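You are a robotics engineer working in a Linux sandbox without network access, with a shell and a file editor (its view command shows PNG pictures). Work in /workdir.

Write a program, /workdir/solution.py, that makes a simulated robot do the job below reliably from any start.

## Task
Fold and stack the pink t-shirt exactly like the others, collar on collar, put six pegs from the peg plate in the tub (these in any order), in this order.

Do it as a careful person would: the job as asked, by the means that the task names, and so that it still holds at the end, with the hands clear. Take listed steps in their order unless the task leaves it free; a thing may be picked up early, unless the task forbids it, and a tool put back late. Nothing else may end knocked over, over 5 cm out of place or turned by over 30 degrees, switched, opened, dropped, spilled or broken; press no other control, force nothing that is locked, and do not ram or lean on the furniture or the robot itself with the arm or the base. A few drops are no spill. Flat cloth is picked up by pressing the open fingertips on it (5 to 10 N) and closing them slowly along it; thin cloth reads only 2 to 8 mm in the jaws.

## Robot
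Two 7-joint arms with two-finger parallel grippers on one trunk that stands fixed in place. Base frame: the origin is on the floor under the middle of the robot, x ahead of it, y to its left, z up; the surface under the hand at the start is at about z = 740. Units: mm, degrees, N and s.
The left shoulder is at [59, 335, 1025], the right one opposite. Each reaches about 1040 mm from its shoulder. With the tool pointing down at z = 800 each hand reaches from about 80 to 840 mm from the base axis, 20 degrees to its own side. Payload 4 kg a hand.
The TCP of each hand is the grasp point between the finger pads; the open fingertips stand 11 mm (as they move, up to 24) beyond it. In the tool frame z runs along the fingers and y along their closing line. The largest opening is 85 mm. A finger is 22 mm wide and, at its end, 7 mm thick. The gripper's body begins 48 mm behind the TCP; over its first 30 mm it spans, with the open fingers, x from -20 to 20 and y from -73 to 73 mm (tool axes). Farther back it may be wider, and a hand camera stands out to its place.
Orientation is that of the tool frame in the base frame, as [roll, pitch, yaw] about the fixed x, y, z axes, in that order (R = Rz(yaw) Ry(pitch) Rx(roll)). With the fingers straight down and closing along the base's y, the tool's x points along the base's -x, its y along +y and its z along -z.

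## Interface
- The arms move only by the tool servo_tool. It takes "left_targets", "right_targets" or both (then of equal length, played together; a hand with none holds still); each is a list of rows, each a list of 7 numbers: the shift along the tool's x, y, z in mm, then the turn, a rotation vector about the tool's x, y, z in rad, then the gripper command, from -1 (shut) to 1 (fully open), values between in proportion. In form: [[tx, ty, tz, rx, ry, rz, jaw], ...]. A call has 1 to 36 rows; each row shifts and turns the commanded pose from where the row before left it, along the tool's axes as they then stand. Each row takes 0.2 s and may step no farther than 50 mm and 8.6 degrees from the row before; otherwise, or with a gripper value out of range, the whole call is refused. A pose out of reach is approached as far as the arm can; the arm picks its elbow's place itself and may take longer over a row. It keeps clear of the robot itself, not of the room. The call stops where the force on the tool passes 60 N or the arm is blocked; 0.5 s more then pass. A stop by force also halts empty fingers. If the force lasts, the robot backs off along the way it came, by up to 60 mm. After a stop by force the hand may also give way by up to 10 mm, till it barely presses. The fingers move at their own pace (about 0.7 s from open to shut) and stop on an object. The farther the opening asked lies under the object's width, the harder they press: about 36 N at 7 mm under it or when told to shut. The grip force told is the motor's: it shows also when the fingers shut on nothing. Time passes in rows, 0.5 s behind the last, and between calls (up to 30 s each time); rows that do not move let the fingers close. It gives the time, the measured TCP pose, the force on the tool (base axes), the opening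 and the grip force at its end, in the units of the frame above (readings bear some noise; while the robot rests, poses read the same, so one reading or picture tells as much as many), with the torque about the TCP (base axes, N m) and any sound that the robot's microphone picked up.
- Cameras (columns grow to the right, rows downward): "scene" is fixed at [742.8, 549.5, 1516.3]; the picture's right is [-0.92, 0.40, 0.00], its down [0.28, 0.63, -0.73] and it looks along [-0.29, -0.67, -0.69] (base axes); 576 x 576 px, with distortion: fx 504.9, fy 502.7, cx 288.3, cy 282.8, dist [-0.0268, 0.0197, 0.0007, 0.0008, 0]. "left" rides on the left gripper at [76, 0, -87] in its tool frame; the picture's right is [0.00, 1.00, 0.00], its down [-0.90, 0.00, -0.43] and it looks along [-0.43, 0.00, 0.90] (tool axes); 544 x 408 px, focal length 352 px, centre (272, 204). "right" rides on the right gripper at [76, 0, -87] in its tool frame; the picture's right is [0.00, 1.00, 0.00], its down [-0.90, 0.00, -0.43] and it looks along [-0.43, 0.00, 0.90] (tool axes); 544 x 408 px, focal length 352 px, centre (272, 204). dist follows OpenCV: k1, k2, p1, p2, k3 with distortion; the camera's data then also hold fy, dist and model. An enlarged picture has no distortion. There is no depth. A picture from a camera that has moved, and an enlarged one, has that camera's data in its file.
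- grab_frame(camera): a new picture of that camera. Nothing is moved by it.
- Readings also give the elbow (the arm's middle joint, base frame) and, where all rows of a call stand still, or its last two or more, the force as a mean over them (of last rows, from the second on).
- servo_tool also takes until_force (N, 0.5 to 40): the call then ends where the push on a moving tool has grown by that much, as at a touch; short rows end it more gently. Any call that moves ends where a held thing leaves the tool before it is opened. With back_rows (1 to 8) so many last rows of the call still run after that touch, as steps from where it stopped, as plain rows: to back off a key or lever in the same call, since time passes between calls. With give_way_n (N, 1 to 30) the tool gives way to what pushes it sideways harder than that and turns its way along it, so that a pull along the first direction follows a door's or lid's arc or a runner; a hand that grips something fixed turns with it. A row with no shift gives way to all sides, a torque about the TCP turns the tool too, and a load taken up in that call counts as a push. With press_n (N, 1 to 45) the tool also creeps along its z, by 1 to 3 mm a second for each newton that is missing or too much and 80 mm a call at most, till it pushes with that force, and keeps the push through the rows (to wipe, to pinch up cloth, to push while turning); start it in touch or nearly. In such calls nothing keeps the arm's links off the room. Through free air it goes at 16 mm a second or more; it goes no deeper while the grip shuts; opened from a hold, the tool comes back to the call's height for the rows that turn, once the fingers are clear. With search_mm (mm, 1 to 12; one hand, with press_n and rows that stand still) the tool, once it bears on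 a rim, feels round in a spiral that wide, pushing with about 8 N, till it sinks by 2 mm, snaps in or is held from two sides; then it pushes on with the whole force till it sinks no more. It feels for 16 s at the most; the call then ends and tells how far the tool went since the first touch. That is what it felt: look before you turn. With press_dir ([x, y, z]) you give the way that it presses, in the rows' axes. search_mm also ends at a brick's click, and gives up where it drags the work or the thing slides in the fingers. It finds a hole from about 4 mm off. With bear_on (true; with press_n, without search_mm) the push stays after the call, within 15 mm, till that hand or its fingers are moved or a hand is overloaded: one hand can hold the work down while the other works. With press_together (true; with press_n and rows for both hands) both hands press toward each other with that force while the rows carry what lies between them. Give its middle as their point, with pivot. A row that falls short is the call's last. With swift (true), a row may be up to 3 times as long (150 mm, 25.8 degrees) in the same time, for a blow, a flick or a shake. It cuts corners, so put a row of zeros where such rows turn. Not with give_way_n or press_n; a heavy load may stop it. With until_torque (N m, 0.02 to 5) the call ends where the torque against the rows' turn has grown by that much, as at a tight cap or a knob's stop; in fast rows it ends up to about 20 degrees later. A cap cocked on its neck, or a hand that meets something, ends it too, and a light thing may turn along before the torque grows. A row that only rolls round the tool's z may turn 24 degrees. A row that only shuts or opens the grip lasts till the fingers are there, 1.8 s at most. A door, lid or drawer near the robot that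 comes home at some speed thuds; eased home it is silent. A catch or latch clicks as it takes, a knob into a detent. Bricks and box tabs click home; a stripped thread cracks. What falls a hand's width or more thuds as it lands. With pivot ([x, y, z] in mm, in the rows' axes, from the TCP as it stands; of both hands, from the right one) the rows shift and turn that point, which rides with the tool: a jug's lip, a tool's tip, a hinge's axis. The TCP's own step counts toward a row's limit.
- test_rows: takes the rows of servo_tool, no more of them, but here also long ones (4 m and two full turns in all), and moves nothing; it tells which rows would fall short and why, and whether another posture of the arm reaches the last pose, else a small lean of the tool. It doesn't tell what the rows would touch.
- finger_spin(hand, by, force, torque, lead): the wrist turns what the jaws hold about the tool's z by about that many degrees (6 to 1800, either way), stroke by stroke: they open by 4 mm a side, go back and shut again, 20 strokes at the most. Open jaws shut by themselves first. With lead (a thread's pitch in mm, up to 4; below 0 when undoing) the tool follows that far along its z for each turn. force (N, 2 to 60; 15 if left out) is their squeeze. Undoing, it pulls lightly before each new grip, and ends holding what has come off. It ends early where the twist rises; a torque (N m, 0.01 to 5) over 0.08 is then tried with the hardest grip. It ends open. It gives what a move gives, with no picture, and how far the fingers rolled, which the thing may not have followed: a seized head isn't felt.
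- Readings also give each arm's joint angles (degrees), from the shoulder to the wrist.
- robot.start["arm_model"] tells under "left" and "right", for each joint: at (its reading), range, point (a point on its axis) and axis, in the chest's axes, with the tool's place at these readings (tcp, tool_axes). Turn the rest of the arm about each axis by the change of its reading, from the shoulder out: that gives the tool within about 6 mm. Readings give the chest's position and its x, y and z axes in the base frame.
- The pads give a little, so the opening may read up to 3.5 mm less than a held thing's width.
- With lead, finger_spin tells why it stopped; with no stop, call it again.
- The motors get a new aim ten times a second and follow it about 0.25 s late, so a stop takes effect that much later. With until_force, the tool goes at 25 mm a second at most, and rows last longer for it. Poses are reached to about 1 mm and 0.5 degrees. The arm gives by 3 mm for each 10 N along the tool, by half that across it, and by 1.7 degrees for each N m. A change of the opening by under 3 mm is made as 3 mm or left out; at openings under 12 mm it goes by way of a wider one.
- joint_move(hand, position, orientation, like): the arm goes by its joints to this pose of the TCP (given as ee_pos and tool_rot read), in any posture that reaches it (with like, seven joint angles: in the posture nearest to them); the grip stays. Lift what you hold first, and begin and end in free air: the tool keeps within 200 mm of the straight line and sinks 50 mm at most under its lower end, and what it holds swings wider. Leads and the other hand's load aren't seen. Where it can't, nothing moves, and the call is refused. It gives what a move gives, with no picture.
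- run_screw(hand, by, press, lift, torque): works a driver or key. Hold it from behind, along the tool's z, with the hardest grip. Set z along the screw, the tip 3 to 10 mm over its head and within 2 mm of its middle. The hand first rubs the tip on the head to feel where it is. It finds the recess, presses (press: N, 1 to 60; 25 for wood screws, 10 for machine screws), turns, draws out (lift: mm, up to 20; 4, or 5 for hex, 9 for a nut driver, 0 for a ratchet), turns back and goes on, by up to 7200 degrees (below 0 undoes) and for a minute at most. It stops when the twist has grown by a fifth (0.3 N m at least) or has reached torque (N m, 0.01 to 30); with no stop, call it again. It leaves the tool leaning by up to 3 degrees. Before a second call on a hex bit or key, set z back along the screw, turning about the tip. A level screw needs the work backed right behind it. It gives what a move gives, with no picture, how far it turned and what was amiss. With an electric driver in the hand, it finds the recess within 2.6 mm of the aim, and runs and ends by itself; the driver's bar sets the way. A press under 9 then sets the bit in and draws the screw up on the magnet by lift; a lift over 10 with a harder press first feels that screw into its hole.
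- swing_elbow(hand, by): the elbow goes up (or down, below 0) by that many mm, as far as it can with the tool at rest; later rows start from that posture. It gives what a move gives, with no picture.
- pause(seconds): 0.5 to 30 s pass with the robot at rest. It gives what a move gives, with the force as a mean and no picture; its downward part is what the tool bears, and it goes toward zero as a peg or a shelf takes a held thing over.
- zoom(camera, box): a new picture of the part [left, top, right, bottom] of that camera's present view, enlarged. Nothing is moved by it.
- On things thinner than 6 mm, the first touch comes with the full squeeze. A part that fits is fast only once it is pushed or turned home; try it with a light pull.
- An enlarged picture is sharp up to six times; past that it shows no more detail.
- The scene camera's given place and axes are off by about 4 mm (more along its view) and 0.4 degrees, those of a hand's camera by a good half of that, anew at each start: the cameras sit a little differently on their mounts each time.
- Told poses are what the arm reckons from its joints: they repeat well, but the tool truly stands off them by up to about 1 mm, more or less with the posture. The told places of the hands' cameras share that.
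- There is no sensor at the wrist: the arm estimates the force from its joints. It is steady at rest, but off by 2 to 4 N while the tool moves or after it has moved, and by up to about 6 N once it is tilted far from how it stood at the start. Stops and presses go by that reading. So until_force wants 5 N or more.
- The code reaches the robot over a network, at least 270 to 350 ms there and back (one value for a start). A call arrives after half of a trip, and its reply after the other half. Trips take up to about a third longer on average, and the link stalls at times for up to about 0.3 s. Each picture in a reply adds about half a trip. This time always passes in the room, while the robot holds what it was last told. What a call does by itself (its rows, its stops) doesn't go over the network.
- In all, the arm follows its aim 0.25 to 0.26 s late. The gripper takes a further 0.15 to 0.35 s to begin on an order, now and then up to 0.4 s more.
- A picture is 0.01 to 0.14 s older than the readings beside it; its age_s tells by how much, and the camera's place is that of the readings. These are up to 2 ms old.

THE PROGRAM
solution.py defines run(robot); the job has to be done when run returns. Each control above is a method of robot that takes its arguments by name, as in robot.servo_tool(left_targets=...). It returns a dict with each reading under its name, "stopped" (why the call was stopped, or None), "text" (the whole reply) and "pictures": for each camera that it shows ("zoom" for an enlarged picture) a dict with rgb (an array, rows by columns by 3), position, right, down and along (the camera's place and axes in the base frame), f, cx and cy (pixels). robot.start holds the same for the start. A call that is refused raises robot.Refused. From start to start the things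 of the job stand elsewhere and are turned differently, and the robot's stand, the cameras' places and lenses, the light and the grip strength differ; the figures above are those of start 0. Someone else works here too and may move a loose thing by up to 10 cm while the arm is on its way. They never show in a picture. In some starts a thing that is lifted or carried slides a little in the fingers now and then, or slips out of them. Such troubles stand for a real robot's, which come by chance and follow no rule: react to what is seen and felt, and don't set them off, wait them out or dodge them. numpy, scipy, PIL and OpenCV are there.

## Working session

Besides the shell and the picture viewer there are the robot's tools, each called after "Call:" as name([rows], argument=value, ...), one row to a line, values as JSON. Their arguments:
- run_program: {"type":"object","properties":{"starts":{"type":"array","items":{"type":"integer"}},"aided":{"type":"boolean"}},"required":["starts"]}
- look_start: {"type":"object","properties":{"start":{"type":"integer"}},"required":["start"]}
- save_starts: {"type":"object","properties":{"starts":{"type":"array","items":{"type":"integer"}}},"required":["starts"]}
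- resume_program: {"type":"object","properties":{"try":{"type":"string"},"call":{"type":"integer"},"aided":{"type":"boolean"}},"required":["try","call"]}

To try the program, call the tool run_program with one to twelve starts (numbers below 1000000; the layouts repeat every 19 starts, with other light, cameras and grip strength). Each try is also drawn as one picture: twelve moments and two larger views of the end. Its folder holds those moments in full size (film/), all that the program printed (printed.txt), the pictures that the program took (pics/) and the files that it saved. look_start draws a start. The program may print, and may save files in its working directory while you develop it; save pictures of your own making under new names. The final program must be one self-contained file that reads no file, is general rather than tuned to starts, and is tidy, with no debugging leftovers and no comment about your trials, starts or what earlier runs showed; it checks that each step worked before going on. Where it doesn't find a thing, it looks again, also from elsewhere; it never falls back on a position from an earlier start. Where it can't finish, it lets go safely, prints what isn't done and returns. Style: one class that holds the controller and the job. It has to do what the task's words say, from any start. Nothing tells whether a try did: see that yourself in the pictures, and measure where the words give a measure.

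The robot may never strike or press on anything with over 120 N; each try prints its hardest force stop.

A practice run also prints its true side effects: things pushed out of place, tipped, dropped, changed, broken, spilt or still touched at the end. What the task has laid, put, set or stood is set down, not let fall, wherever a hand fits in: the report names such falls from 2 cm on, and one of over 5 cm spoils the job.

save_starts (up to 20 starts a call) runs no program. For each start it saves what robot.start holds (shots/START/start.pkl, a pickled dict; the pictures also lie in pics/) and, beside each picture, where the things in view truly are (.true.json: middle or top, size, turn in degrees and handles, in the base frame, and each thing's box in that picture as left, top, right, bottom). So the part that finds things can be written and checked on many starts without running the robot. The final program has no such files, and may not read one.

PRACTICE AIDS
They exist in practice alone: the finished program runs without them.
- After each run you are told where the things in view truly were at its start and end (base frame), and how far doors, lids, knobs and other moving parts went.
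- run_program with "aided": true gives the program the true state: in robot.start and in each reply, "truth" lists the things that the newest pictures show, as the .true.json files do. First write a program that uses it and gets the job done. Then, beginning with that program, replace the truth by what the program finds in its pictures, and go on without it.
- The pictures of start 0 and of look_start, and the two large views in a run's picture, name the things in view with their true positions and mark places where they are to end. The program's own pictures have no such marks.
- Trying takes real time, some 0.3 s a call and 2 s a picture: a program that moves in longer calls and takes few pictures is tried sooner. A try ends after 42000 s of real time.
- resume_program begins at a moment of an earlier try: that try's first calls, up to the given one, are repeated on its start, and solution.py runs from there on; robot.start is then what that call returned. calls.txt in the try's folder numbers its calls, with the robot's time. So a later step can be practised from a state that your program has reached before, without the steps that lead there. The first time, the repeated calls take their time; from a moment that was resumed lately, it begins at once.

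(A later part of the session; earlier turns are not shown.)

```bash
cd /workdir && cat src/a_head.py src/b_see.py
```

```text
"""Folds the pink t-shirt, stacks it on the pile of folded shirts, then puts the six pegs in the tub.

The shirt is drawn out of its heap, spread by its sleeves, turned over by its hem so that it lies
flat on its front, folded in from both sides, folded in half, and laid on the pile collar up.
For that last step the pile's tray is slid within reach of both hands, and afterwards put back.
Lengths are in mm and angles in degrees, in the robot's base frame.
"""
import re
from contextlib import suppress
from itertools import chain, product

import cv2
import numpy as np
from scipy import ndimage
from scipy.optimize import least_squares
from scipy.spatial import cKDTree
from scipy.spatial.transform import Rotation

# The robot.
HANDS = ("left", "right")
SIDE = {"left": 1, "right": -1}
SHOULDER = {"left": np.array([59.0, 335.0, 1025.0]), "right": np.array([59.0, -335.0, 1025.0])}
UPPER_ARM, FOREARM, WRIST_TO_TCP, TCP_TO_TIP = 421.0, 314.0, 310.0, 24.2
# The bulk of a hand as balls (x, y, z, radius) in the tool frame.
HAND_BALLS = np.array([(80, 0, -90, 28), (0, 0, -80, 42), (0, 0, -180, 50), (0, 0, -310, 60),
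                       (0, 42, -45, 24), (0, -42, -45, 24)])
EMPTY = 1.2  # shut jaws that read less than this hold nothing

# Heights and sizes of the things. Their places are taken from pictures.
TABLE = 740.0
HEAP_TOP = TABLE + 111
PILE_TOP, PILE_WIDTH, PILE_LENGTH = TABLE + 46, 189.0, 229.0
TRAY_HALF = np.array([112.5, 135.0])
TUB_FLOOR, TUB_RIM, TUB_RADIUS = TABLE + 4, TABLE + 75, 58.0
PEGS, PEG_FOOT, PEG_HEIGHT = 6, TABLE + 4, 16.0
PEG_GRIP, PEG_HELD = 11.0, 13.5  # the opening asked for a peg, and the least that is read with one in the jaws

# Half the outline of the flat shirt: u across from its middle, v down from the collar.
HALF_SHIRT = np.array([(0, 13), (51, 0), (62, 13), (135, 44), (247, 114), (198, 195), (162, 185), (162, 437), (0, 437)], float)
SHIRT_LENGTH, SHIRT_WIDTH, SLEEVE_REACH = 437.0, 324.0, 240.0

# The folds.
CREASE = 88.0  # how far from the shirt's middle its sides are folded in
SLEEVE_PULL = 22.0  # how far a sleeve is drawn toward the collar, which keeps the side seam taut
HEM_STOP = 88.0  # how far short of the collar's edge the hands lay the hem
HEM_DRIFT = 4.0  # how far the laid hem settles toward the side that was folded last
FOLD_GAIN = 13.0  # how far the fold moves on over the pile as the hands let go of it

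# Ways of two hands that lay hanging cloth: v, height, and how far the fingers lean toward the cloth.
SLEEVE_LAY = [(110, 420, 30), (45, 385, 45), (85, 305, 45), (240, 135, 25), (385, 40, 0), (415, 14, 0)]
HEM_LAY = [(-15, 470, 30), (-15, 428, 45), (15, 408, 45), (28, 355, 45), (196, 156, 25), (378, 36, 0), (416, 8, 0)]
STACK_LAY = [(250, 190, 0), (195, 172, 0), (100, 105, 17), (40, 52, 31), (0, 14, 35)]

# The grid on which the table is mapped.
MAP_ORIGIN, MAP_CELL, MAP_SHAPE = np.array([60.0, -1500.0]), 4.0, (290, 750)


class Mishap(Exception):
    """A step did not come out as it should."""


class Miss(Mishap):
    """A grip failed before anything was moved, so the step can simply be tried again."""


# ---------------------------------------------------------------- plane geometry

def unit(degrees):
    return np.stack([np.cos(np.radians(degrees)), np.sin(np.radians(degrees))], -1)


def bearing(vector):
    return float(np.degrees(np.arctan2(vector[1], vector[0])))


def wrap(degrees, period=360.0):
    return (degrees + period / 2) % period - period / 2


def norm(vectors):
    return np.linalg.norm(vectors, axis=-1)


def place(frame, points):
    """A frame is (x, y, bearing of v); its points are (u, v), with u a quarter turn clockwise from v."""
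    points = np.asarray(points, float)
    return frame[..., :2] + points[..., :1] * unit(frame[..., 2] - 90) + points[..., 1:] * unit(frame[..., 2])


def local(frame, points):
    """The inverse of `place`."""
    return (np.asarray(points, float) - frame[:2]) @ unit(frame[2] - np.array([90, 0])).T


def heading(frame, way):
    return bearing(place(frame, way) - frame[:2])


def resample(ring, step):
    ring = np.vstack([ring, ring[:1]])
    way = np.r_[0, np.cumsum(norm(np.diff(ring, axis=0)))]
    at = np.arange(0, way[-1], step)
    return np.c_[np.interp(at, way, ring[:, 0]), np.interp(at, way, ring[:, 1])]


def area(ring):
    return cv2.contourArea(ring.astype(np.float32))


def middle(ring):
    moments = cv2.moments(ring.astype(np.float32))
    return np.array([moments["m10"], moments["m01"]]) / moments["m00"]


def box(ring):
    """The smallest rectangle round a ring: middle, width, length and bearing of the length."""
    centre, (a, b), angle = cv2.minAreaRect(ring.astype(np.float32))
    return np.array(centre), min(a, b), max(a, b), angle if a > b else angle + 90


def corner(ring, way, among=slice(None)):
    """The ring's farthest point along `way`, and the unit vector from there into the ring."""
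    tip = ring[among][np.argmax(ring[among] @ way)]
    inward = ring[norm(ring - tip) < 35].mean(0) - tip
    return tip, inward / max(norm(inward), 1e-6)


def register(model, ring, frame):
    """Moves the frame till its model points lie on the ring. Also gives each point's distance from it."""
    tree = cKDTree(ring)
    for scale in (15.0, 3.0):
        fit = least_squares(lambda d: tree.query(place(frame + d - 100, model))[0], np.full(3, 100.0),
                            loss="cauchy", f_scale=scale, diff_step=0.004, x_scale=[1, 1, 0.3], max_nfev=25)
        frame = frame + fit.x - 100
    return frame, tree.query(place(frame, model))[0]


SHIRT = resample(np.vstack([HALF_SHIRT, HALF_SHIRT[::-1] * [-1, 1]]), 8.0)
TRAY = resample(np.array([(-1, -1), (1, -1), (1, 1), (-1, 1)]) * TRAY_HALF, 6.0)


def fit_shirt(ring):
    """The frame of a flat shirt with this outline, and the misfit of each point of its model."""
    tree = cKDTree(ring)
    frames = [np.r_[middle(ring) - middle(SHIRT)[1] * unit(turn), turn] for turn in range(0, 360, 10)]
    frames.sort(key=lambda frame: np.minimum(tree.query(place(frame, SHIRT))[0], 40).mean())
    return min((register(SHIRT, ring, frame) for frame in frames[:2]), key=lambda fit: np.minimum(fit[1], 40).mean())


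# ---------------------------------------------------------------- pictures

def ground(picture, pixels, z):
    """Where the rays through these pixels (column, row) meet the level z."""
    flat = (np.asarray(pixels, float) + 0.5 - [picture["cx"], picture["cy"]]) / picture["f"]
    rays = flat[:, :1] * picture["right"] + flat[:, 1:] * picture["down"] + picture["along"]
    eye = np.asarray(picture["position"], float)
    return eye[:2] + rays[:, :2] * ((z - eye[2]) / np.minimum(rays[:, 2], -0.05))[:, None]


def sample(picture, layer, points, z):
    """The values of a per-pixel layer at a grid of places (x, y) on the level z; 0 outside the picture."""
    rays = np.dstack([points, np.full(points.shape[:2], z)]) - picture["position"]
    scale = picture["f"] / np.maximum(rays @ picture["along"], 1e-3)
    columns = np.clip(rays @ picture["right"] * scale + picture["cx"] - 0.5, -9, 9999).astype(np.float32)
    rows = np.clip(rays @ picture["down"] * scale + picture["cy"] - 0.5, -9, 9999).astype(np.float32)
    return cv2.remap(layer.astype(np.float32), columns, rows, cv2.INTER_LINEAR)


def colours(picture):
    """Masks of the colours that matter, with the camera's cast judged from the blue table."""
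    rgb = cv2.GaussianBlur(picture["rgb"].astype(np.float32), (0, 0), 0.7)
    red, green, blue = np.moveaxis(np.log(rgb + 4), -1, 0)
    warm, purple = red - blue, red + blue - 2 * green
    if (warm < -0.25).mean() > 0.05:
        purple = purple - np.clip(np.median(purple[warm < -0.25]), -0.12, 0.06)
    lit = rgb.max(-1) > 45
    masks = {
        "table": (warm < -0.15) & (np.abs(purple) < 0.085),
        "pink": (purple > 0.28) & (red - green < 0.95) & (red - green > 0.16) & (blue - green > -0.12),
        "cyan": (warm < -0.06) & (purple < -0.075) & lit,
        "brown": (warm > 0.3) & (purple < 0.28),
        "yellow": (warm > 0.2) & (purple < -0.05 - 0.3 * warm) & lit,
        "white": (warm > -0.13) & (warm < 0.33) & (np.abs(purple) < 0.13) & (rgb.max(-1) > 70),
    }
    return {name: mask if name == "yellow" else ndimage.binary_opening(mask) for name, mask in masks.items()}


def outlines(picture, mask, z):
    """The blobs of a mask as (outline on the level z, whether it is wholly in the picture), largest first."""
    found = []
    for pixels in cv2.findContours(mask.astype(np.uint8), cv2.RETR_EXTERNAL, cv2.CHAIN_APPROX_NONE)[0]:
        if cv2.contourArea(pixels) >= 40:
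            pixels = pixels[:, 0]
            whole = pixels.min() > 2 and (pixels.max(0) < np.array(mask.shape[::-1]) - 3).all()
            smooth = ndimage.gaussian_filter1d(pixels.astype(float), 1.2, axis=0, mode="wrap")
            found.append((resample(ground(picture, smooth, z), 1.0), bool(whole)))
    return sorted(found, key=lambda blob: -area(blob[0]))


def find_pink(picture, z):
    """The pink shirt's outline on the level z, or None."""
    blobs = outlines(picture, colours(picture)["pink"], z)
    return blobs[0][0] if blobs and area(blobs[0][0]) > 6000 else None


def find_pile(picture):
    """The frame of the top shirt (its middle, with v toward the collar), and whether all of it is in view."""
    cyan = colours(picture)["cyan"]
    for ring, whole in outlines(picture, cyan, PILE_TOP - 5):
        centre, _, length, along = box(ring)
        if area(ring) < 9000 or length > 1.25 * PILE_LENGTH:
            continue
        grid = np.stack(np.meshgrid(np.arange(-60, 61, 2.0), np.arange(25, 96, 2.0)), -1)
        shade = cv2.GaussianBlur(np.log(picture["rgb"][..., 1] + 4.0), (0, 0), 1.0)
        creases = []
        for end in (grid, -grid):
            points = place(np.r_[centre, along], end)
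            inside = ndimage.binary_erosion(sample(picture, cyan, points, PILE_TOP) > 0.5, iterations=6, border_value=1)
            lines = np.abs(ndimage.gaussian_laplace(sample(picture, shade, points, PILE_TOP), 2.0))
            creases.append((lines * inside).sum() / (inside.sum() + 1))
        frame = np.r_[centre, wrap(along + (180 if creases[1] > creases[0] else 0))]
        return frame, whole and area(ring) > 0.75 * PILE_WIDTH * PILE_LENGTH
    return None, False


def find_tray(picture, guess):
    """The frame of the tray under a shirt, turned by less than a quarter from `guess`. Its collar end shows best."""
    masks = colours(picture)
    laden = ndimage.binary_closing(masks["brown"] | masks["cyan"] | masks["yellow"] | masks["pink"], iterations=2)
    for ring, _ in outlines(picture, laden, TABLE + 10):
        if cv2.pointPolygonTest(ring.astype(np.float32), tuple(guess[:2]), False) > 0:
            fits = [register(TRAY, ring, guess + (0, 0, turn)) for turn in range(-80, 81, 20)]
            frame = min(fits, key=lambda fit: np.minimum(fit[1], 20).mean())[0]
            frame[2] = guess[2] + wrap(frame[2] - guess[2], 180)
            frame, misfit = register(TRAY[TRAY[:, 1] > 0], ring, frame)
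            if np.median(misfit) < 3:
                return frame
    return None


def find_tub(picture):
    """The middle of the tub's rim: a circle that is white just inside and not just outside."""
    steps = np.arange(-600, 601, 2.0)
    grid = np.stack(np.meshgrid(steps, steps, indexing="ij"), -1) + np.asarray(picture["position"][:2])
    white = sample(picture, colours(picture)["white"], grid, TUB_RIM)
    radii = 2 * np.hypot(*np.mgrid[-36:37, -36:37]) - TUB_RADIUS
    inner, outer = (radii > -7) & (radii < 0), (radii > 1) & (radii < 8)
    score = cv2.filter2D(white, -1, (inner / inner.sum() - outer / outer.sum()).astype(np.float32))
    best = np.unravel_index(np.argmax(score), score.shape)
    if score[best] < 0.53:
        return None
    return grid[(score > 0.9 * score[best]) & (norm(grid - grid[best]) < 12)].mean(0)


def find_pegs(picture):
    """Yellow things of a peg's size that stand out from what is round them, each as a frame with v along it."""
    _, green, blue = np.moveaxis(picture["rgb"] + 4.0, -1, 0)
    level, pegs = PEG_FOOT + 0.6 * PEG_HEIGHT, []
    for ring, whole in outlines(picture, colours(picture)["yellow"], level):
        hull = resample(cv2.convexHull(ring.astype(np.float32))[:, 0].astype(float), 1.0)
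        if not whole or len(hull) < 130:
            continue
        moments = cv2.moments(hull.astype(np.float32))
        frame = np.r_[middle(hull), bearing((moments["mu20"] - moments["mu02"], 2 * moments["mu11"])) / 2]
        shape = local(frame, hull)
        width, length = np.ptp(shape, axis=0)
        inside, around = (sample(picture, green - blue / 2, place(frame, shape * scale)[None], level)
                          for scale in (0.6, (1 + 10 / width, 1.2)))
        vivid = np.percentile(sample(picture, green / blue, ring[None], level), 75) > 1.5
        if 62 < length < 92 and 11 < width < 38 and vivid and np.percentile(around, 60) < 0.66 * np.percentile(inside, 75):
            pegs.append(np.r_[place(frame, (0, shape[:, 1].min() + length / 2)), frame[2]])
    return pegs
```

```bash
cd /workdir && cat src/c_arm.py
```

```text
# ---------------------------------------------------------------- poses
# A pose is (x, y, z of the TCP, azimuth of the tool's x, lean x, lean y, opening). The lean tells by how
# many degrees, and to which side, the fingers point away from straight down.

def tool_axes(poses):
    c, s = np.cos(np.radians(poses[..., 3])), np.sin(np.radians(poses[..., 3]))
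    zero = np.zeros_like(c)
    upright = np.stack([c, s, zero, s, -c, zero, zero, zero, zero - 1], -1).reshape(*c.shape, 3, 3)
    return Rotation.from_rotvec(np.stack([poses[..., 5], -poses[..., 4], zero], -1), degrees=True).as_matrix() @ upright


def poses_at(points, az, leans, opening, offsets):
    """The poses that put the tool's points `offsets` at `points`, one for each lean."""
    poses = np.zeros((len(leans), 7))
    poses[:, 3], poses[:, 4:6], poses[:, 6] = az, leans, opening
    poses[:, :3] = points - (tool_axes(poses) @ np.asarray(offsets, float)[..., None])[..., 0]
    return poses


def strain(hand, poses):
    """How far (mm or degrees) poses lie outside the arm's comfortable range; 0 inside."""
    fingers = tool_axes(poses)[..., 2]
    arm = poses[..., :3] - WRIST_TO_TCP * fingers - SHOULDER[hand]
    span = np.clip(norm(arm), 266, 712)[..., None]
    line = arm / norm(arm)[..., None]
    up = [0, 0, 1] - line[..., 2:] * line
    along = (span ** 2 + FOREARM ** 2 - UPPER_ARM ** 2) / (2 * span)
    forearm = (along * line - np.sqrt(FOREARM ** 2 - along ** 2) * up / (norm(up)[..., None] + 1e-9)) / FOREARM
    bend = np.degrees(np.arccos(np.clip((forearm * fingers).sum(-1), -1, 1)))
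    return np.abs(norm(arm) - span[..., 0]) + np.maximum(bend - 106, 0) + np.maximum(110 - arm[..., 0], 0)


def carried(poses, points):
    """Where points of the tool frame are, for each pose."""
    return poses[:, None, :3] + np.einsum("nij,kj->nki", tool_axes(poses), np.asarray(points, float))


def gaps(left, right):
    """The room between the two hands, for each pair of poses."""
    centres, radii = HAND_BALLS[:, :3], HAND_BALLS[:, 3]
    apart = norm(carried(left, centres)[:, None, :, None] - carried(right, centres)[None, :, None])
    return (apart - radii - radii[:, None]).min((2, 3))


def outward(hand, point):
    """The bearing from a hand's shoulder to a point."""
    return bearing(np.asarray(point[:2]) - SHOULDER[hand][:2])


def finger_length(opening):
    """How far the fingertips stand beyond the TCP."""
    return TCP_TO_TIP - 57.15 * (1 - np.sqrt(1 - (opening / 114.3 - 0.103) ** 2))


def shifted(pose, by=(0, 0, 0), opening=None):
    return np.r_[pose[:3] + by, pose[3:6], pose[6] if opening is None else opening]


def servo_rows(path):
    """The rows for servo_tool that lead from each pose of a path to the next."""
    rows = []
    for a, b in zip(path, path[1:]):
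        axes = tool_axes(a)
        turn = Rotation.from_matrix(axes.T @ tool_axes(b)).as_rotvec()
        rows.append(np.r_[axes.T @ (b[:3] - a[:3]), turn, np.clip(b[6] / 42.5 - 1, -1, 1)].tolist())
    return rows


def clearance(free):
    """For each cell of a map, how far it lies inside the free part (below 0: outside)."""
    return MAP_CELL * (ndimage.distance_transform_edt(free) - ndimage.distance_transform_edt(~free))


LEANS = np.stack(np.meshgrid(np.arange(-100, 101, 4.0), np.arange(-100, 101, 4.0)), -1).reshape(-1, 2)


class Job:
    """Controls the two arms and does the job."""

    def __init__(self, robot):
        self.robot = robot
        self.now = robot.start
        self.aim = {}  # the pose that each hand was last told to take
        for hand in HANDS:
            roll = self.now[hand + "_joint angles"][6]
            self.aim[hand] = self.measured(hand, outward(hand, self.now[hand + "_ee_pos"]) - SIDE[hand] * roll)
        self.margin = 20  # how far a hand that pinches cloth keeps from tall things
        self.cells = MAP_ORIGIN + MAP_CELL * np.stack(np.mgrid[:MAP_SHAPE[0], :MAP_SHAPE[1]], -1)
        self.bare = np.zeros(MAP_SHAPE, bool)
        self.low = np.zeros(MAP_SHAPE, bool)
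        self.views = []
        # From the map: the table's cells, front edge and right end, and the room at each cell for cloth, fingertips and hands.
        self.table = self.front = self.wall = self.room = self.tip_room = self.hand_room = None
        # Frames: where the flat shirt should lie, where it does lie, the pile, and its tray.
        self.plan = self.frame = self.pile = self.tray = None
        self.ring = None  # the pink shirt's outline as last seen
        self.folder = None  # the hand that folds the sides

    @staticmethod
    def retry(step, look):
        """Does a step; after a miss, looks and tries again."""
        for _ in range(2):
            try:
                return step()
            except Miss:
                look()
        return step()

    # ------------------------------------------------------------ moving

    def measured(self, hand, near_az):
        """The pose that the hand reads, its azimuth within half a turn of `near_az`."""
        axes = Rotation.from_euler("xyz", self.now[hand + "_tool_rot"], degrees=True).as_matrix()
        fingers = axes[:, 2]
        lean = unit(bearing(fingers)) * bearing((-fingers[2], norm(fingers[:2])))
        upright = Rotation.from_rotvec([-lean[1], lean[0], 0.0], degrees=True).as_matrix() @ axes
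        az = near_az + wrap(bearing(upright[:, 0]) - near_az)
        return np.r_[self.now[hand + "_ee_pos"], az, lean, self.now[hand + "_opening"]]

    def tip(self, hand):
        return self.aim[hand][:3] + TCP_TO_TIP * tool_axes(self.aim[hand])[:, 2]

    def pose(self, hand, point, az=None, opening=None, lean=(0, 0), offset=(0, 0, TCP_TO_TIP), shun=()):
        """The pose with the fingertips at a point, as near to the wished lean as the arm allows.

        `shun` holds the bearings toward which the lean had better not give way."""
        az = self.aim[hand][3] if az is None else az
        opening = self.aim[hand][6] if opening is None else opening
        options = poses_at(point, az, LEANS + lean, opening, offset)
        cost = 20 * strain(hand, options) + norm(LEANS) + 1e3 * (norm(LEANS + lean) > 105)
        cost += sum(3 * np.maximum(LEANS @ unit(way), 0) for way in shun)
        return options[np.argmin(cost)]

    def raised(self, hand, pose, height):
        """A pose that much higher, leaning more if the arm needs it."""
        return self.pose(hand, pose[:3] + (0, 0, height), pose[3], pose[6], pose[4:6], (0, 0, 0))

    def best_hand(self, *points):
        """The hand that reaches all the points with the least lean."""
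        def effort(hand):
            return max(norm(self.pose(hand, point)[4:6]) + 0.01 * norm(point - SHOULDER[hand]) for point in map(np.array, points))
        return min(HANDS, key=effort)

    def move(self, routes, step=48.0, resumes=8, **options):
        """Takes the hands through their waypoints together; a waypoint is a pose or (pose, step).

        Returns False if the touch asked for in the options ended the move."""
        routes = {hand: route if isinstance(route, list) else [route] for hand, route in routes.items()}
        paths = {hand: [self.aim[hand]] for hand in routes}
        for k in range(max(map(len, routes.values()))):
            goals, count = {}, 1
            for hand, route in routes.items():
                goal = route[min(k, len(route) - 1)]
                goals[hand], pace = goal if isinstance(goal, tuple) else (goal, step)
                change = goals[hand] - paths[hand][-1]
                turn = abs(change[3]) + norm(change[4:6])
                count = max(count, norm(change[:3]) / pace, turn / 8)
            for hand, goal in goals.items():
                part = np.linspace(paths[hand][-1], goal, int(np.ceil(count - 1e-6)) + 1)[1:]
                part[:, 6] = goal[6]
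                paths[hand].extend(part)
        count = len(paths[next(iter(paths))]) - 1
        for first in range(0, count, 36):
            parts = {hand: np.array(path[first:first + 37]) for hand, path in paths.items()}
            rows = {hand + "_targets": servo_rows(part) for hand, part in parts.items()}
            self.now = self.robot.servo_tool(**rows, **options)
            stopped = self.now["stopped"] or ""
            cut = re.search(r"row (\d+)", stopped + "".join(str(text) for key, text in self.now.items() if "out of reach" in key))
            done = min(first + (int(cut[1]) if cut else 36), count)
            for hand, path in paths.items():
                self.aim[hand] = path[done].copy()
                if stopped or cut:
                    self.aim[hand][:6] = self.measured(hand, path[done][3])[:6]
            if not (stopped or cut):
                continue
            unloaded = max(norm(self.now[hand + "_contact_force"]) for hand in paths) < 8
            if stopped and "held thing" not in stopped and not (unloaded and "blocked;" in stopped):
                if "until_force" in options:
                    return False
                raise Mishap("the arm met something")
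            if not resumes or not stopped and any(norm(self.aim[hand][:3] - path[done][:3]) > 30 for hand, path in paths.items()):
                raise Mishap("a place was out of reach")
            return self.move({hand: path[done + (not stopped):] for hand, path in paths.items()}, step, resumes - 1, **options)
        return True

    def swing(self, hand, pose):
        """Goes to a pose by the joints, into the posture with the elbow up and the wrist unwound."""
        axes = tool_axes(pose)
        out = outward(hand, pose[:3] - WRIST_TO_TCP * axes[:, 2])
        like = [-SIDE[hand] * out, 15, 0, 80, 0, 80, float(np.clip(-SIDE[hand] * (pose[3] - out), -170, 170))]
        try:
            self.now = self.robot.joint_move(hand=hand, position=pose[:3].tolist(), like=like,
                                             orientation=Rotation.from_matrix(axes).as_euler("xyz", degrees=True).tolist())
            self.aim[hand][:6] = self.measured(hand, pose[3])[:6] if self.now["stopped"] else pose[:6]
        except self.robot.Refused:
            self.move({hand: pose})

    def straighten(self, hand):
        """Over many moves the elbow sinks to one side and the wrist may flip over, which uses up the joints' range."""
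        joints, pose = self.now[hand + "_joint angles"], self.aim[hand].copy()
        if abs(joints[4]) > 90:  # a flipped wrist rolls back without a wide swing only while it is nearly straight
            ahead = np.r_[600, SHOULDER[hand][1], 1150, 0, 50, 0, pose[6]]
            with suppress(Mishap):
                self.move({hand: ahead}, resumes=0)
            self.swing(hand, ahead)
        if max(abs(joints[2]), abs(joints[4])) > 35:
            self.swing(hand, pose)

    def parked(self, hand, clear_of):
        """A pose high up on the hand's own side, well away from a place."""
        y = SIDE[hand] * max(260, SIDE[hand] * clear_of[1] + 500)
        return self.pose(hand, (440, y, 1130), 0, 85, (20, 0))

    def alone(self, hand, pose, place_of_work):
        """Takes one empty hand to a pose and the other out of its way."""
        other = HANDS[hand == "left"]
        goals = {hand: pose, other: self.parked(other, place_of_work)}
        with suppress(Mishap):
            self.move({each: self.raised(each, aim, np.clip(920 - aim[2], 0, 200)) for each, aim in self.aim.items()}, resumes=0)
        try:
            self.move(goals)
        except Mishap:
            for each in (other, hand):
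                self.swing(each, goals[each])
                self.aim[each][6] = goals[each][6]
        for each in HANDS:
            self.straighten(each)

    # ------------------------------------------------------------ looking

    def picture(self, hand):
        return self.robot.grab_frame(camera=hand)["pictures"][hand]

    def view(self, hand, point, distance, opening=85):
        """Looks down on a point, which comes to lie a little above the open fingers in the picture."""
        sight = np.array([76.0, 0.0, -87.0]) + distance * np.array([-0.35, 0.0, 0.937])
        self.alone(hand, self.pose(hand, point, 0, opening, (25, 0), sight), point)
        return self.picture(hand)

    def chart(self, picture):
        """Enters in the map where a picture shows bare table, and where nothing but flat wooden things."""
        masks = colours(picture)
        self.views.append(picture)
        self.bare |= sample(picture, masks["table"], self.cells, TABLE) > 0.5
        self.low |= sample(picture, masks["table"] | masks["brown"], self.cells, TABLE) > 0.5
        labels, _ = ndimage.label(ndimage.binary_opening(self.bare, iterations=2))
        if not labels.any():
            raise Mishap("the table was not found")
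        self.table = labels == 1 + np.argmax(np.bincount(labels.ravel())[1:])
        self.front, self.wall = np.percentile(self.cells[self.table][:, 0], 2), self.cells[self.table][:, 1].min()
        before = self.cells[..., 0] < self.front + 12
        self.room = clearance(self.table)
        self.tip_room = clearance(self.table | before)
        self.hand_room = clearance(ndimage.binary_closing(self.low, iterations=2) | before)

    @staticmethod
    def lookup(layer, points):
        cells = np.clip(np.rint((points[..., :2] - MAP_ORIGIN) / MAP_CELL).astype(int), 0, np.array(MAP_SHAPE) - 1)
        return layer[cells[..., 0], cells[..., 1]]

    def sweep(self):
        """Pictures from high up all along the table, keeping well inside the part of it seen so far."""
        for hand, way in (("right", -1), ("left", 1)):
            y = 250.0 * way
            for _ in range(4):
                self.alone(hand, self.pose(hand, (490, y, 1290), 0, 85, (37, 0)), (490, y))
                picture = self.picture(hand)
                self.chart(picture)
                yield picture
                farther = min(way * y + 300, (way * self.cells[self.table][:, 1]).max() - 280, 760)
                if farther < way * y + 80:
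                    break
                y = way * farther

    def search(self, find, what, pictures=None):
        """What `find` makes of the first picture that shows the thing; if none at hand does, new ones are taken."""
        for picture in chain(pictures or self.views[::-1], self.sweep()):
            found = find(picture)
            if found is not None:
                return found
        raise Mishap(f"{what} was not found")
```

```bash
cd /workdir && sed -n 1,290p src/d_job.py
```

```text
    # ------------------------------------------------------------ the lie of the table

    def survey(self):
        """Finds the pile and the free stretch of table where the shirt can be spread."""
        for hand, y in (("left", 400), ("right", -200)):
            self.swing(hand, self.pose(hand, (494, y, 1290), 0, 85, (37, 0)))
        for hand in HANDS:
            self.chart(self.picture(hand))
        self.see_pile()
        self.chart(self.views.pop())
        self.plan_spread()
        for opening in (0, 85):
            self.chart(self.view_patch(opening))
        self.plan_spread()

    def see_pile(self):
        guess, turned = self.pile, 0 if self.pile is None else self.pile[2]
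        for _ in range(4):
            if guess is None:
                guess = self.search(lambda picture: find_pile(picture)[0], "the pile")
            point = np.r_[guess[:2], PILE_TOP]
            self.views.append(self.view(self.best_hand(point), point, 440))
            found, whole = find_pile(self.views[-1])
            if found is not None:
                found[2] = turned + wrap(found[2] - turned)
            tray = find_tray(self.views[-1], found) if whole and norm(found[:2] - guess[:2]) < 50 else None
            if tray is not None:
                self.pile, self.tray = found, tray
                return
            if found is None:
                self.views.clear()
            guess = found
        raise Mishap("the pile was not found")

    def plan_spread(self):
        """Chooses the frame for the flat shirt: collar away, clear of other things and in reach of both hands."""
        inside = np.stack(np.meshgrid([-100, -35, 35, 100], np.arange(60, 400, 65)), -1).reshape(-1, 2)
        model = np.minimum(np.vstack([SHIRT[::2], inside]), [999, SHIRT_LENGTH - 10])
        necks = self.cells[::2, ::2][self.room[::2, ::2] > 0]
        options = []
        for turn in range(-16, 17, 4):
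            spread = necks[:, None] + place(np.array([0, 0, 180 + turn]), model)
            cost = (np.maximum(25 - self.lookup(self.room, spread), 0) ** 2).mean(1) + 0.3 * abs(turn)
            cost += 0.05 * np.maximum(60 - self.lookup(self.room, spread[:, np.abs(model[:, 0]) > 150]).min(1), 0)
            for hand in HANDS:
                far = necks + place(np.array([0, 0, 180 + turn]), (SIDE[hand] * 142, 0))
                cost += 0.25 * np.maximum(norm(far - SHOULDER[hand][:2]) - 930, 0)
            options.append((cost.min(), np.r_[necks[np.argmin(cost)], 180 + turn]))
        self.plan = min(options, key=lambda option: option[0])[1]
        self.folder = self.best_hand(*(self.spot(u, v) for u in (-150, 150) for v in (100, 400)))

    def spot(self, u, v, height=0):
        return np.r_[place(self.plan, (u, v)), TABLE + height]

    def view_patch(self, opening=85):
        return self.view(self.folder, self.spot(0, 190), 680, opening)

    def see_shirt(self):
        self.ring = self.search(lambda picture: find_pink(picture, TABLE + 6), "the pink shirt", [self.view_patch()])

    # ------------------------------------------------------------ handling cloth

    def touch_poses(self, hand, spot, inward, turn, opening, level, slack, centred):
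        """The best poses whose fingertips stand on a spot and close along the bearing `inward`, and their costs.

        The spot moves inward and the closing line turns as far as reach, nearby things and a later `turn` demand.
        Leaning fingers touch with one edge: that edge comes on the spot, or their middle if `centred`."""
        insets, offs, tilts = [0, 6, 12, 20, 30, 42], np.arange(-slack, slack + 1, 10), np.r_[-32:25:8, 30:55:6]
        inset, off, side, tilt = (a.ravel() for a in np.meshgrid(insets, offs, [-90, 90], tilts))
        out = outward(hand, spot)
        az = out + wrap(inward + off + side - out)
        edges = np.c_[-9 * np.clip(tilt / 16, -1, 1), 0 * az, np.full(len(az), finger_length(opening))]
        points = np.c_[spot + inset[:, None] * unit(inward) + centred * edges[:, :1] * unit(az), np.full(len(az), level)]
        poses = poses_at(points, az, tilt[:, None] * unit(az), opening, edges)
        sections = ((11, opening / 2 + 8, finger_length(opening)), (14, opening / 2 + 30, -22), (20, opening / 8 + 63, -48))
        bulk = [(x * deep, y * wide, z) for x in (-1, 1) for y in (-1, 0, 1) for deep, wide, z in sections]
        bulk = carried(poses, bulk + [(x, y, -80) for x in (-38, 60, 100) for y in (-30, 30)])
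        scrape = (np.maximum(10 - self.lookup(self.tip_room, bulk), 0) * (bulk[..., 2] < TABLE + 25)
                  + np.maximum(self.margin - self.lookup(self.hand_room, bulk), 0) * (bulk[..., 2] < TUB_RIM + 8)).max(1)
        twist = np.maximum(np.abs(az - out), np.abs(az + turn - out))
        cost = (10 * strain(hand, poses) + 6 * scrape + inset + 0.8 * np.abs(off) + 0.5 * np.abs(tilt) - 0.01 * tilt
                + 0.1 * twist + 10 * np.maximum(twist - 145, 0))
        best = np.argsort(cost)[:250]
        return poses[best], cost[best]

    def pinch(self, grips, opening=40, bias=1.0, level=TABLE, slack=30, centred=False):
        """Pinches up cloth; a grip is (spot, bearing into the cloth, turn to follow).

        With a bias of 1 the inner finger stays where it is, so the cloth beyond it is not dragged."""
        poses, costs = zip(*(self.touch_poses(hand, *grip, opening, level, slack, centred) for hand, grip in grips.items()))
        total = costs[0] if len(grips) == 1 else costs[0][:, None] + costs[1] + 5 * np.maximum(28 - gaps(*poses), 0)
        best = np.unravel_index(np.argmin(total), total.shape)
        touch = {hand: options[index] for hand, options, index in zip(grips, poses, best)}
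        self.log("touch", {hand: pose[3:6] for hand, pose in touch.items()}, total.min())
        self.move({hand: [self.raised(hand, pose, 170), shifted(pose, (0, 0, 85))] for hand, pose in touch.items()})
        above = (0, 0, 30 if level > TABLE else 22)
        if not self.move({hand: shifted(pose, above) for hand, pose in touch.items()}, until_force=20):
            self.move({hand: shifted(pose, (0, 0, 120)) for hand, pose in touch.items()})
            self.margin += 10
            raise Miss("something stands in the hand's way")
        routes = {}
        for hand, pose in touch.items():
            _, across, fingers = tool_axes(pose).T
            across = across * np.sign(across[:2] @ unit(grips[hand][1]))
            pressed = shifted(pose, (0, 0, -3))
            routes[hand] = [(pressed, 10), pressed]
            for gap in [*np.arange(opening - 14, 0, -14), 0, 0, 0]:
                rise = fingers * (finger_length(opening) - finger_length(gap))
                routes[hand].append(shifted(pressed, rise + across * bias * (opening - max(gap, 4)) / 2, gap))
        self.move(routes)
        self.confirm_grip(grips)

    def confirm_grip(self, hands):
        for _ in range(3):
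            if max(self.now[hand + "_opening"] for hand in hands) > 11:
                self.now = self.robot.pause(seconds=0.7)
        if min(self.now[hand + "_opening"] for hand in hands) < EMPTY:
            self.let_go({hand: np.zeros(2) for hand in hands})
            raise Miss("the fingers caught nothing")

    def let_go(self, ways, opening=40, stroke=(6, 14)):
        """Opens the hands and draws them off, each its own way, first by a stroke (out, up) over the cloth.

        They yield as they open, so that the finger on the cloth's side pushes no pleat into it."""
        routes = {}
        for hand, way in ways.items():
            way = np.r_[way, 0]
            start = shifted(self.aim[hand], way * 0.4 * (opening - 4), opening)
            end = shifted(start, way * stroke[0] + (0, 0, stroke[1]))
            routes[hand] = [start, start, (end, 14), self.raised(hand, shifted(end, way * 6), 50)]
        with suppress(Mishap):
            self.move(routes, resumes=2)

    def release(self):
        """After a mishap: lowers whatever the hands still hold till it rests, and lets go."""
        down = {hand: self.pose(hand, np.r_[self.tip(hand)[:2], TABLE + 15], lean=aim[4:6]) for hand, aim in self.aim.items()
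                if aim[6] < 15 and self.now[hand + "_opening"] > EMPTY and self.tip(hand)[2] > TABLE + 40}
        if down:
            with suppress(Mishap):
                self.move(down, until_force=8)
        self.let_go({hand: np.zeros(2) for hand in HANDS}, opening=30)

    def arc(self, hand, target, turn, lean, rise, count=7):
        """Waypoints that carry held cloth over to a target, as a page is turned."""
        start, aim, route = self.tip(hand), self.aim[hand], []
        for part in np.arange(1, count + 1) / count:
            way = 0.35 * (1 - np.cos(np.pi * part)) + 0.3 * part
            point = start + (target - start) * way + (0, 0, rise * norm(target - start) * np.sin(np.pi * part))
            route.append(self.pose(hand, point, aim[3] + turn * way, 0, (1 - way) * aim[4:6] + way * lean))
        return route

    def lay_with_both(self, turns, way, spans, shift=(0, 0)):
        """Lifts what both hands hold, spreads it as far as it gives, and lays it down toward the robot."""
        ahead = -unit(self.plan[2])
        azimuths = {hand: self.aim[hand][3] + turns[hand] for hand in HANDS}

        def poses(span, v, height, lean):
            points = {hand: self.spot(SIDE[hand] * span / 2 + shift[0], v + shift[1], height) for hand in HANDS}
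            return {hand: self.pose(hand, points[hand], azimuths[hand], 0, lean * ahead) for hand in HANDS}

        def apart():
            return norm(self.tip("left") - self.tip("right"))

        def pull():
            return np.subtract(self.now["right_contact_force"], self.now["left_contact_force"])[:2] @ unit(self.plan[2] - 90) / 2

        widest = spans[0]
        lifted = poses(min(apart(), widest), *way[0])
        self.move({hand: [shifted(self.aim[hand], (0, 0, 60)), lifted[hand]] for hand in HANDS})
        if not self.move(poses(widest, *way[0]), 10, until_force=8) or pull() > 3:
            widest = apart() - 2 * pull()
        self.log("spread", widest, self.now["left_contact_force"], self.now["right_contact_force"])
        stations = [poses(min(span, widest), *point) for span, point in zip(spans, way)]
        self.move({hand: [station[hand] for station in stations] for hand in HANDS}, 45)
        self.let_go({hand: unit(heading(self.plan, (SIDE[hand], 1))) for hand in HANDS})

    # ------------------------------------------------------------ spreading the shirt

    def draw_out_heap(self):
        """Takes the heap by its crown and trails it over the table, which leaves the sleeves at its tail."""
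        def find_heap(picture):
            ring = find_pink(picture, TABLE + 25)
            return None if ring is None else middle(ring)

        centre = self.search(find_heap, "the pink shirt")
        hand = self.best_hand(np.r_[centre, TABLE + 65], self.spot(0, 40, 50))
        for _ in range(3):
            seen = find_heap(self.view(hand, np.r_[centre, TABLE + 25], 450))
            if seen is None:
                raise Miss("the pink shirt is not where it was")
            centre, off = seen, norm(seen - centre)
            if off < 40:
                break
        az = 21
        crown = self.pose(hand, np.r_[centre + 14 * unit(az), HEAP_TOP - 46], az, 85, 35 * unit(az))
        approach = [shifted(crown, (-50, -15, 120)), shifted(crown, (-30, -10, 50))]
        self.move({hand: [*approach, (crown, 30), shifted(crown, opening=0)]})
        self.confirm_grip([hand])
        lifted = self.pose(hand, np.r_[centre - (45, 0), TABLE + 370], lean=crown[4:6])
        self.move({hand: [shifted(self.aim[hand], (-15, 0, 60)), lifted]})
        reach = [norm(self.spot(0, 250) - SHOULDER[each]) for each in HANDS]
        u = np.clip(0.1 * (reach[0] - reach[1]), -45, 45)
        self.move({hand: self.pose(hand, self.spot(u, 315, 340), self.plan[2] - 270)})
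        self.move({hand: [self.pose(hand, self.spot(u, v, height)) for v, height in ((315, 246), (175, 136), (35, 46))]})
        self.let_go({hand: np.zeros(2)}, opening=70)

    def corners(self, across, down):
        """For each hand, the outline's corner that lies farthest to its side and along v in this proportion."""
        return {hand: corner(self.ring, unit(heading(self.plan, (SIDE[hand] * across, down)))) for hand in HANDS}

    def spread_by_sleeves(self, down):
        """Hangs the shirt from its sleeves and lays it with the hem at the far end, but in easy reach of both hands."""
        grips = {hand: (tip + 16 * inward, bearing(inward), 0) for hand, (tip, inward) in self.corners(1, down).items()}
        self.pinch(grips, bias=0.5, slack=70)
        short = [np.clip(norm(self.spot(SIDE[hand] * 140, 90)[:2] - SHOULDER[hand][:2]) - 865, 0, 45) for hand in HANDS]
        shift = (0.7 * (short[0] - short[1]), max(short))
        self.lay_with_both(dict.fromkeys(HANDS, 0), SLEEVE_LAY, [400, 400, 400, 400, 340, 290], shift)

    def turn_over_by_hem(self):
        turns = {hand: -90 * SIDE[hand] for hand in HANDS}
        self.pinch({hand: (tip + 16 * inward, heading(self.plan, (-SIDE[hand], 1)), turns[hand])
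                    for hand, (tip, inward) in self.corners(0.6, -1).items()}, bias=0.5)
        self.lay_with_both(turns, HEM_LAY, [SHIRT_WIDTH - 40] * len(HEM_LAY))

    def flatten(self):
        """Lays the shirt out again and again till it lies flat on its front, collar at the far end."""
        self.retry(self.draw_out_heap, self.views.clear)
        down = 0.55
        self.see_shirt()
        for worst in (11, 14, 18, 24):
            self.retry(lambda: self.spread_by_sleeves(down), self.see_shirt)
            self.see_shirt()
            self.retry(self.turn_over_by_hem, self.see_shirt)
            self.see_shirt()
            self.frame, misfit = fit_shirt(self.ring)
            body, collar = np.abs(SHIRT[:, 0]) < SHIRT_WIDTH / 2 + 1, SHIRT[:, 1] < 20
            self.log("fit", self.frame - self.plan, misfit.mean(), misfit[body].mean(), misfit[collar].mean())
            nearer, askew = local(self.plan, self.frame[:2])[1], abs(wrap(self.frame[2] - self.plan[2]))
            if max(misfit[body].mean(), misfit[collar].mean(), 0.45 * nearer) < worst and askew < 20:
                return
            down = -0.2
        raise Mishap("the shirt would not lie flat")

    # ------------------------------------------------------------ folding

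    def track(self, still):
        """Looks again and moves the shirt's frame with the part of the outline that should be unchanged."""
        before = local(self.frame, self.ring[::6])
        self.see_shirt()
        frame, _ = register(before[still(*before.T)], self.ring, self.frame)
        self.log("track", frame - self.frame)
        self.frame = frame

    def edge(self, side, v):
        """How far out the outline lies on one side at a level v."""
        outline = local(self.frame, self.ring)
        level = np.abs(outline[:, 1] - v) < 15
        return (side * outline[level, 0]).max() if level.any() else 0.0

    def side_corner(self, side, down, among):
        return corner(self.ring, unit(heading(self.frame, (side, down))), among(local(self.frame, self.ring)[:, 1]))

    def carry_over(self, side, target, height, turn, lean):
        """Turns the held part of one side over onto the shirt's back and lets go."""
        hand, over = self.folder, unit(heading(self.frame, (-side, 0)))
        self.move({hand: self.arc(hand, np.r_[place(self.frame, target), TABLE + height], turn, -lean * over, 0.36)}, 35)
        self.let_go({hand: over}, 28)
        self.track(lambda u, v: side * u < 55)
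        self.log("edges", [self.edge(side, v) for v in (60, 130, 200, 300, 400)])

    def fold_hem_corner(self, side, crease):
        tip, inward = self.side_corner(side, 0.7, lambda v: v > 300)
        self.pinch({self.folder: (tip + 16 * inward, bearing(inward), -70 * side)})
        u, v = local(self.frame, self.tip(self.folder)[:2])
        self.log("hem tip", local(self.frame, tip), bearing(inward), "held", u, v)
        self.carry_over(side, (side * (2 * crease - 4) - u, v - 5), 16, -70 * side, 35)
        if self.edge(side, 420) > crease + 40:
            raise Miss("a corner of the hem did not stay folded")

    def fold_sleeve(self, side, crease, reach):
        """`reach` tells how far out the sleeve's tip would lie if it were smoothed."""
        tip = local(self.frame, self.side_corner(side, 0, lambda v: v < 260)[0])
        self.pinch({self.folder: (place(self.frame, tip + (-13 * side, 4)), heading(self.frame, (-side, 0.1)), 0)}, slack=60)
        u, v = local(self.frame, self.tip(self.folder)[:2])
        self.log("sleeve tip", tip, "held", u, v, "line", crease)
        self.carry_over(side, (side * (2 * crease - reach) + tip[0] - u, v - SLEEVE_PULL), 18 if side > 0 else 26, 0, 45)
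        if max(self.edge(side, v) for v in range(60, 260, 25)) > crease + 45:
            raise Miss("a sleeve did not stay folded")

    def fold_sides(self):
```

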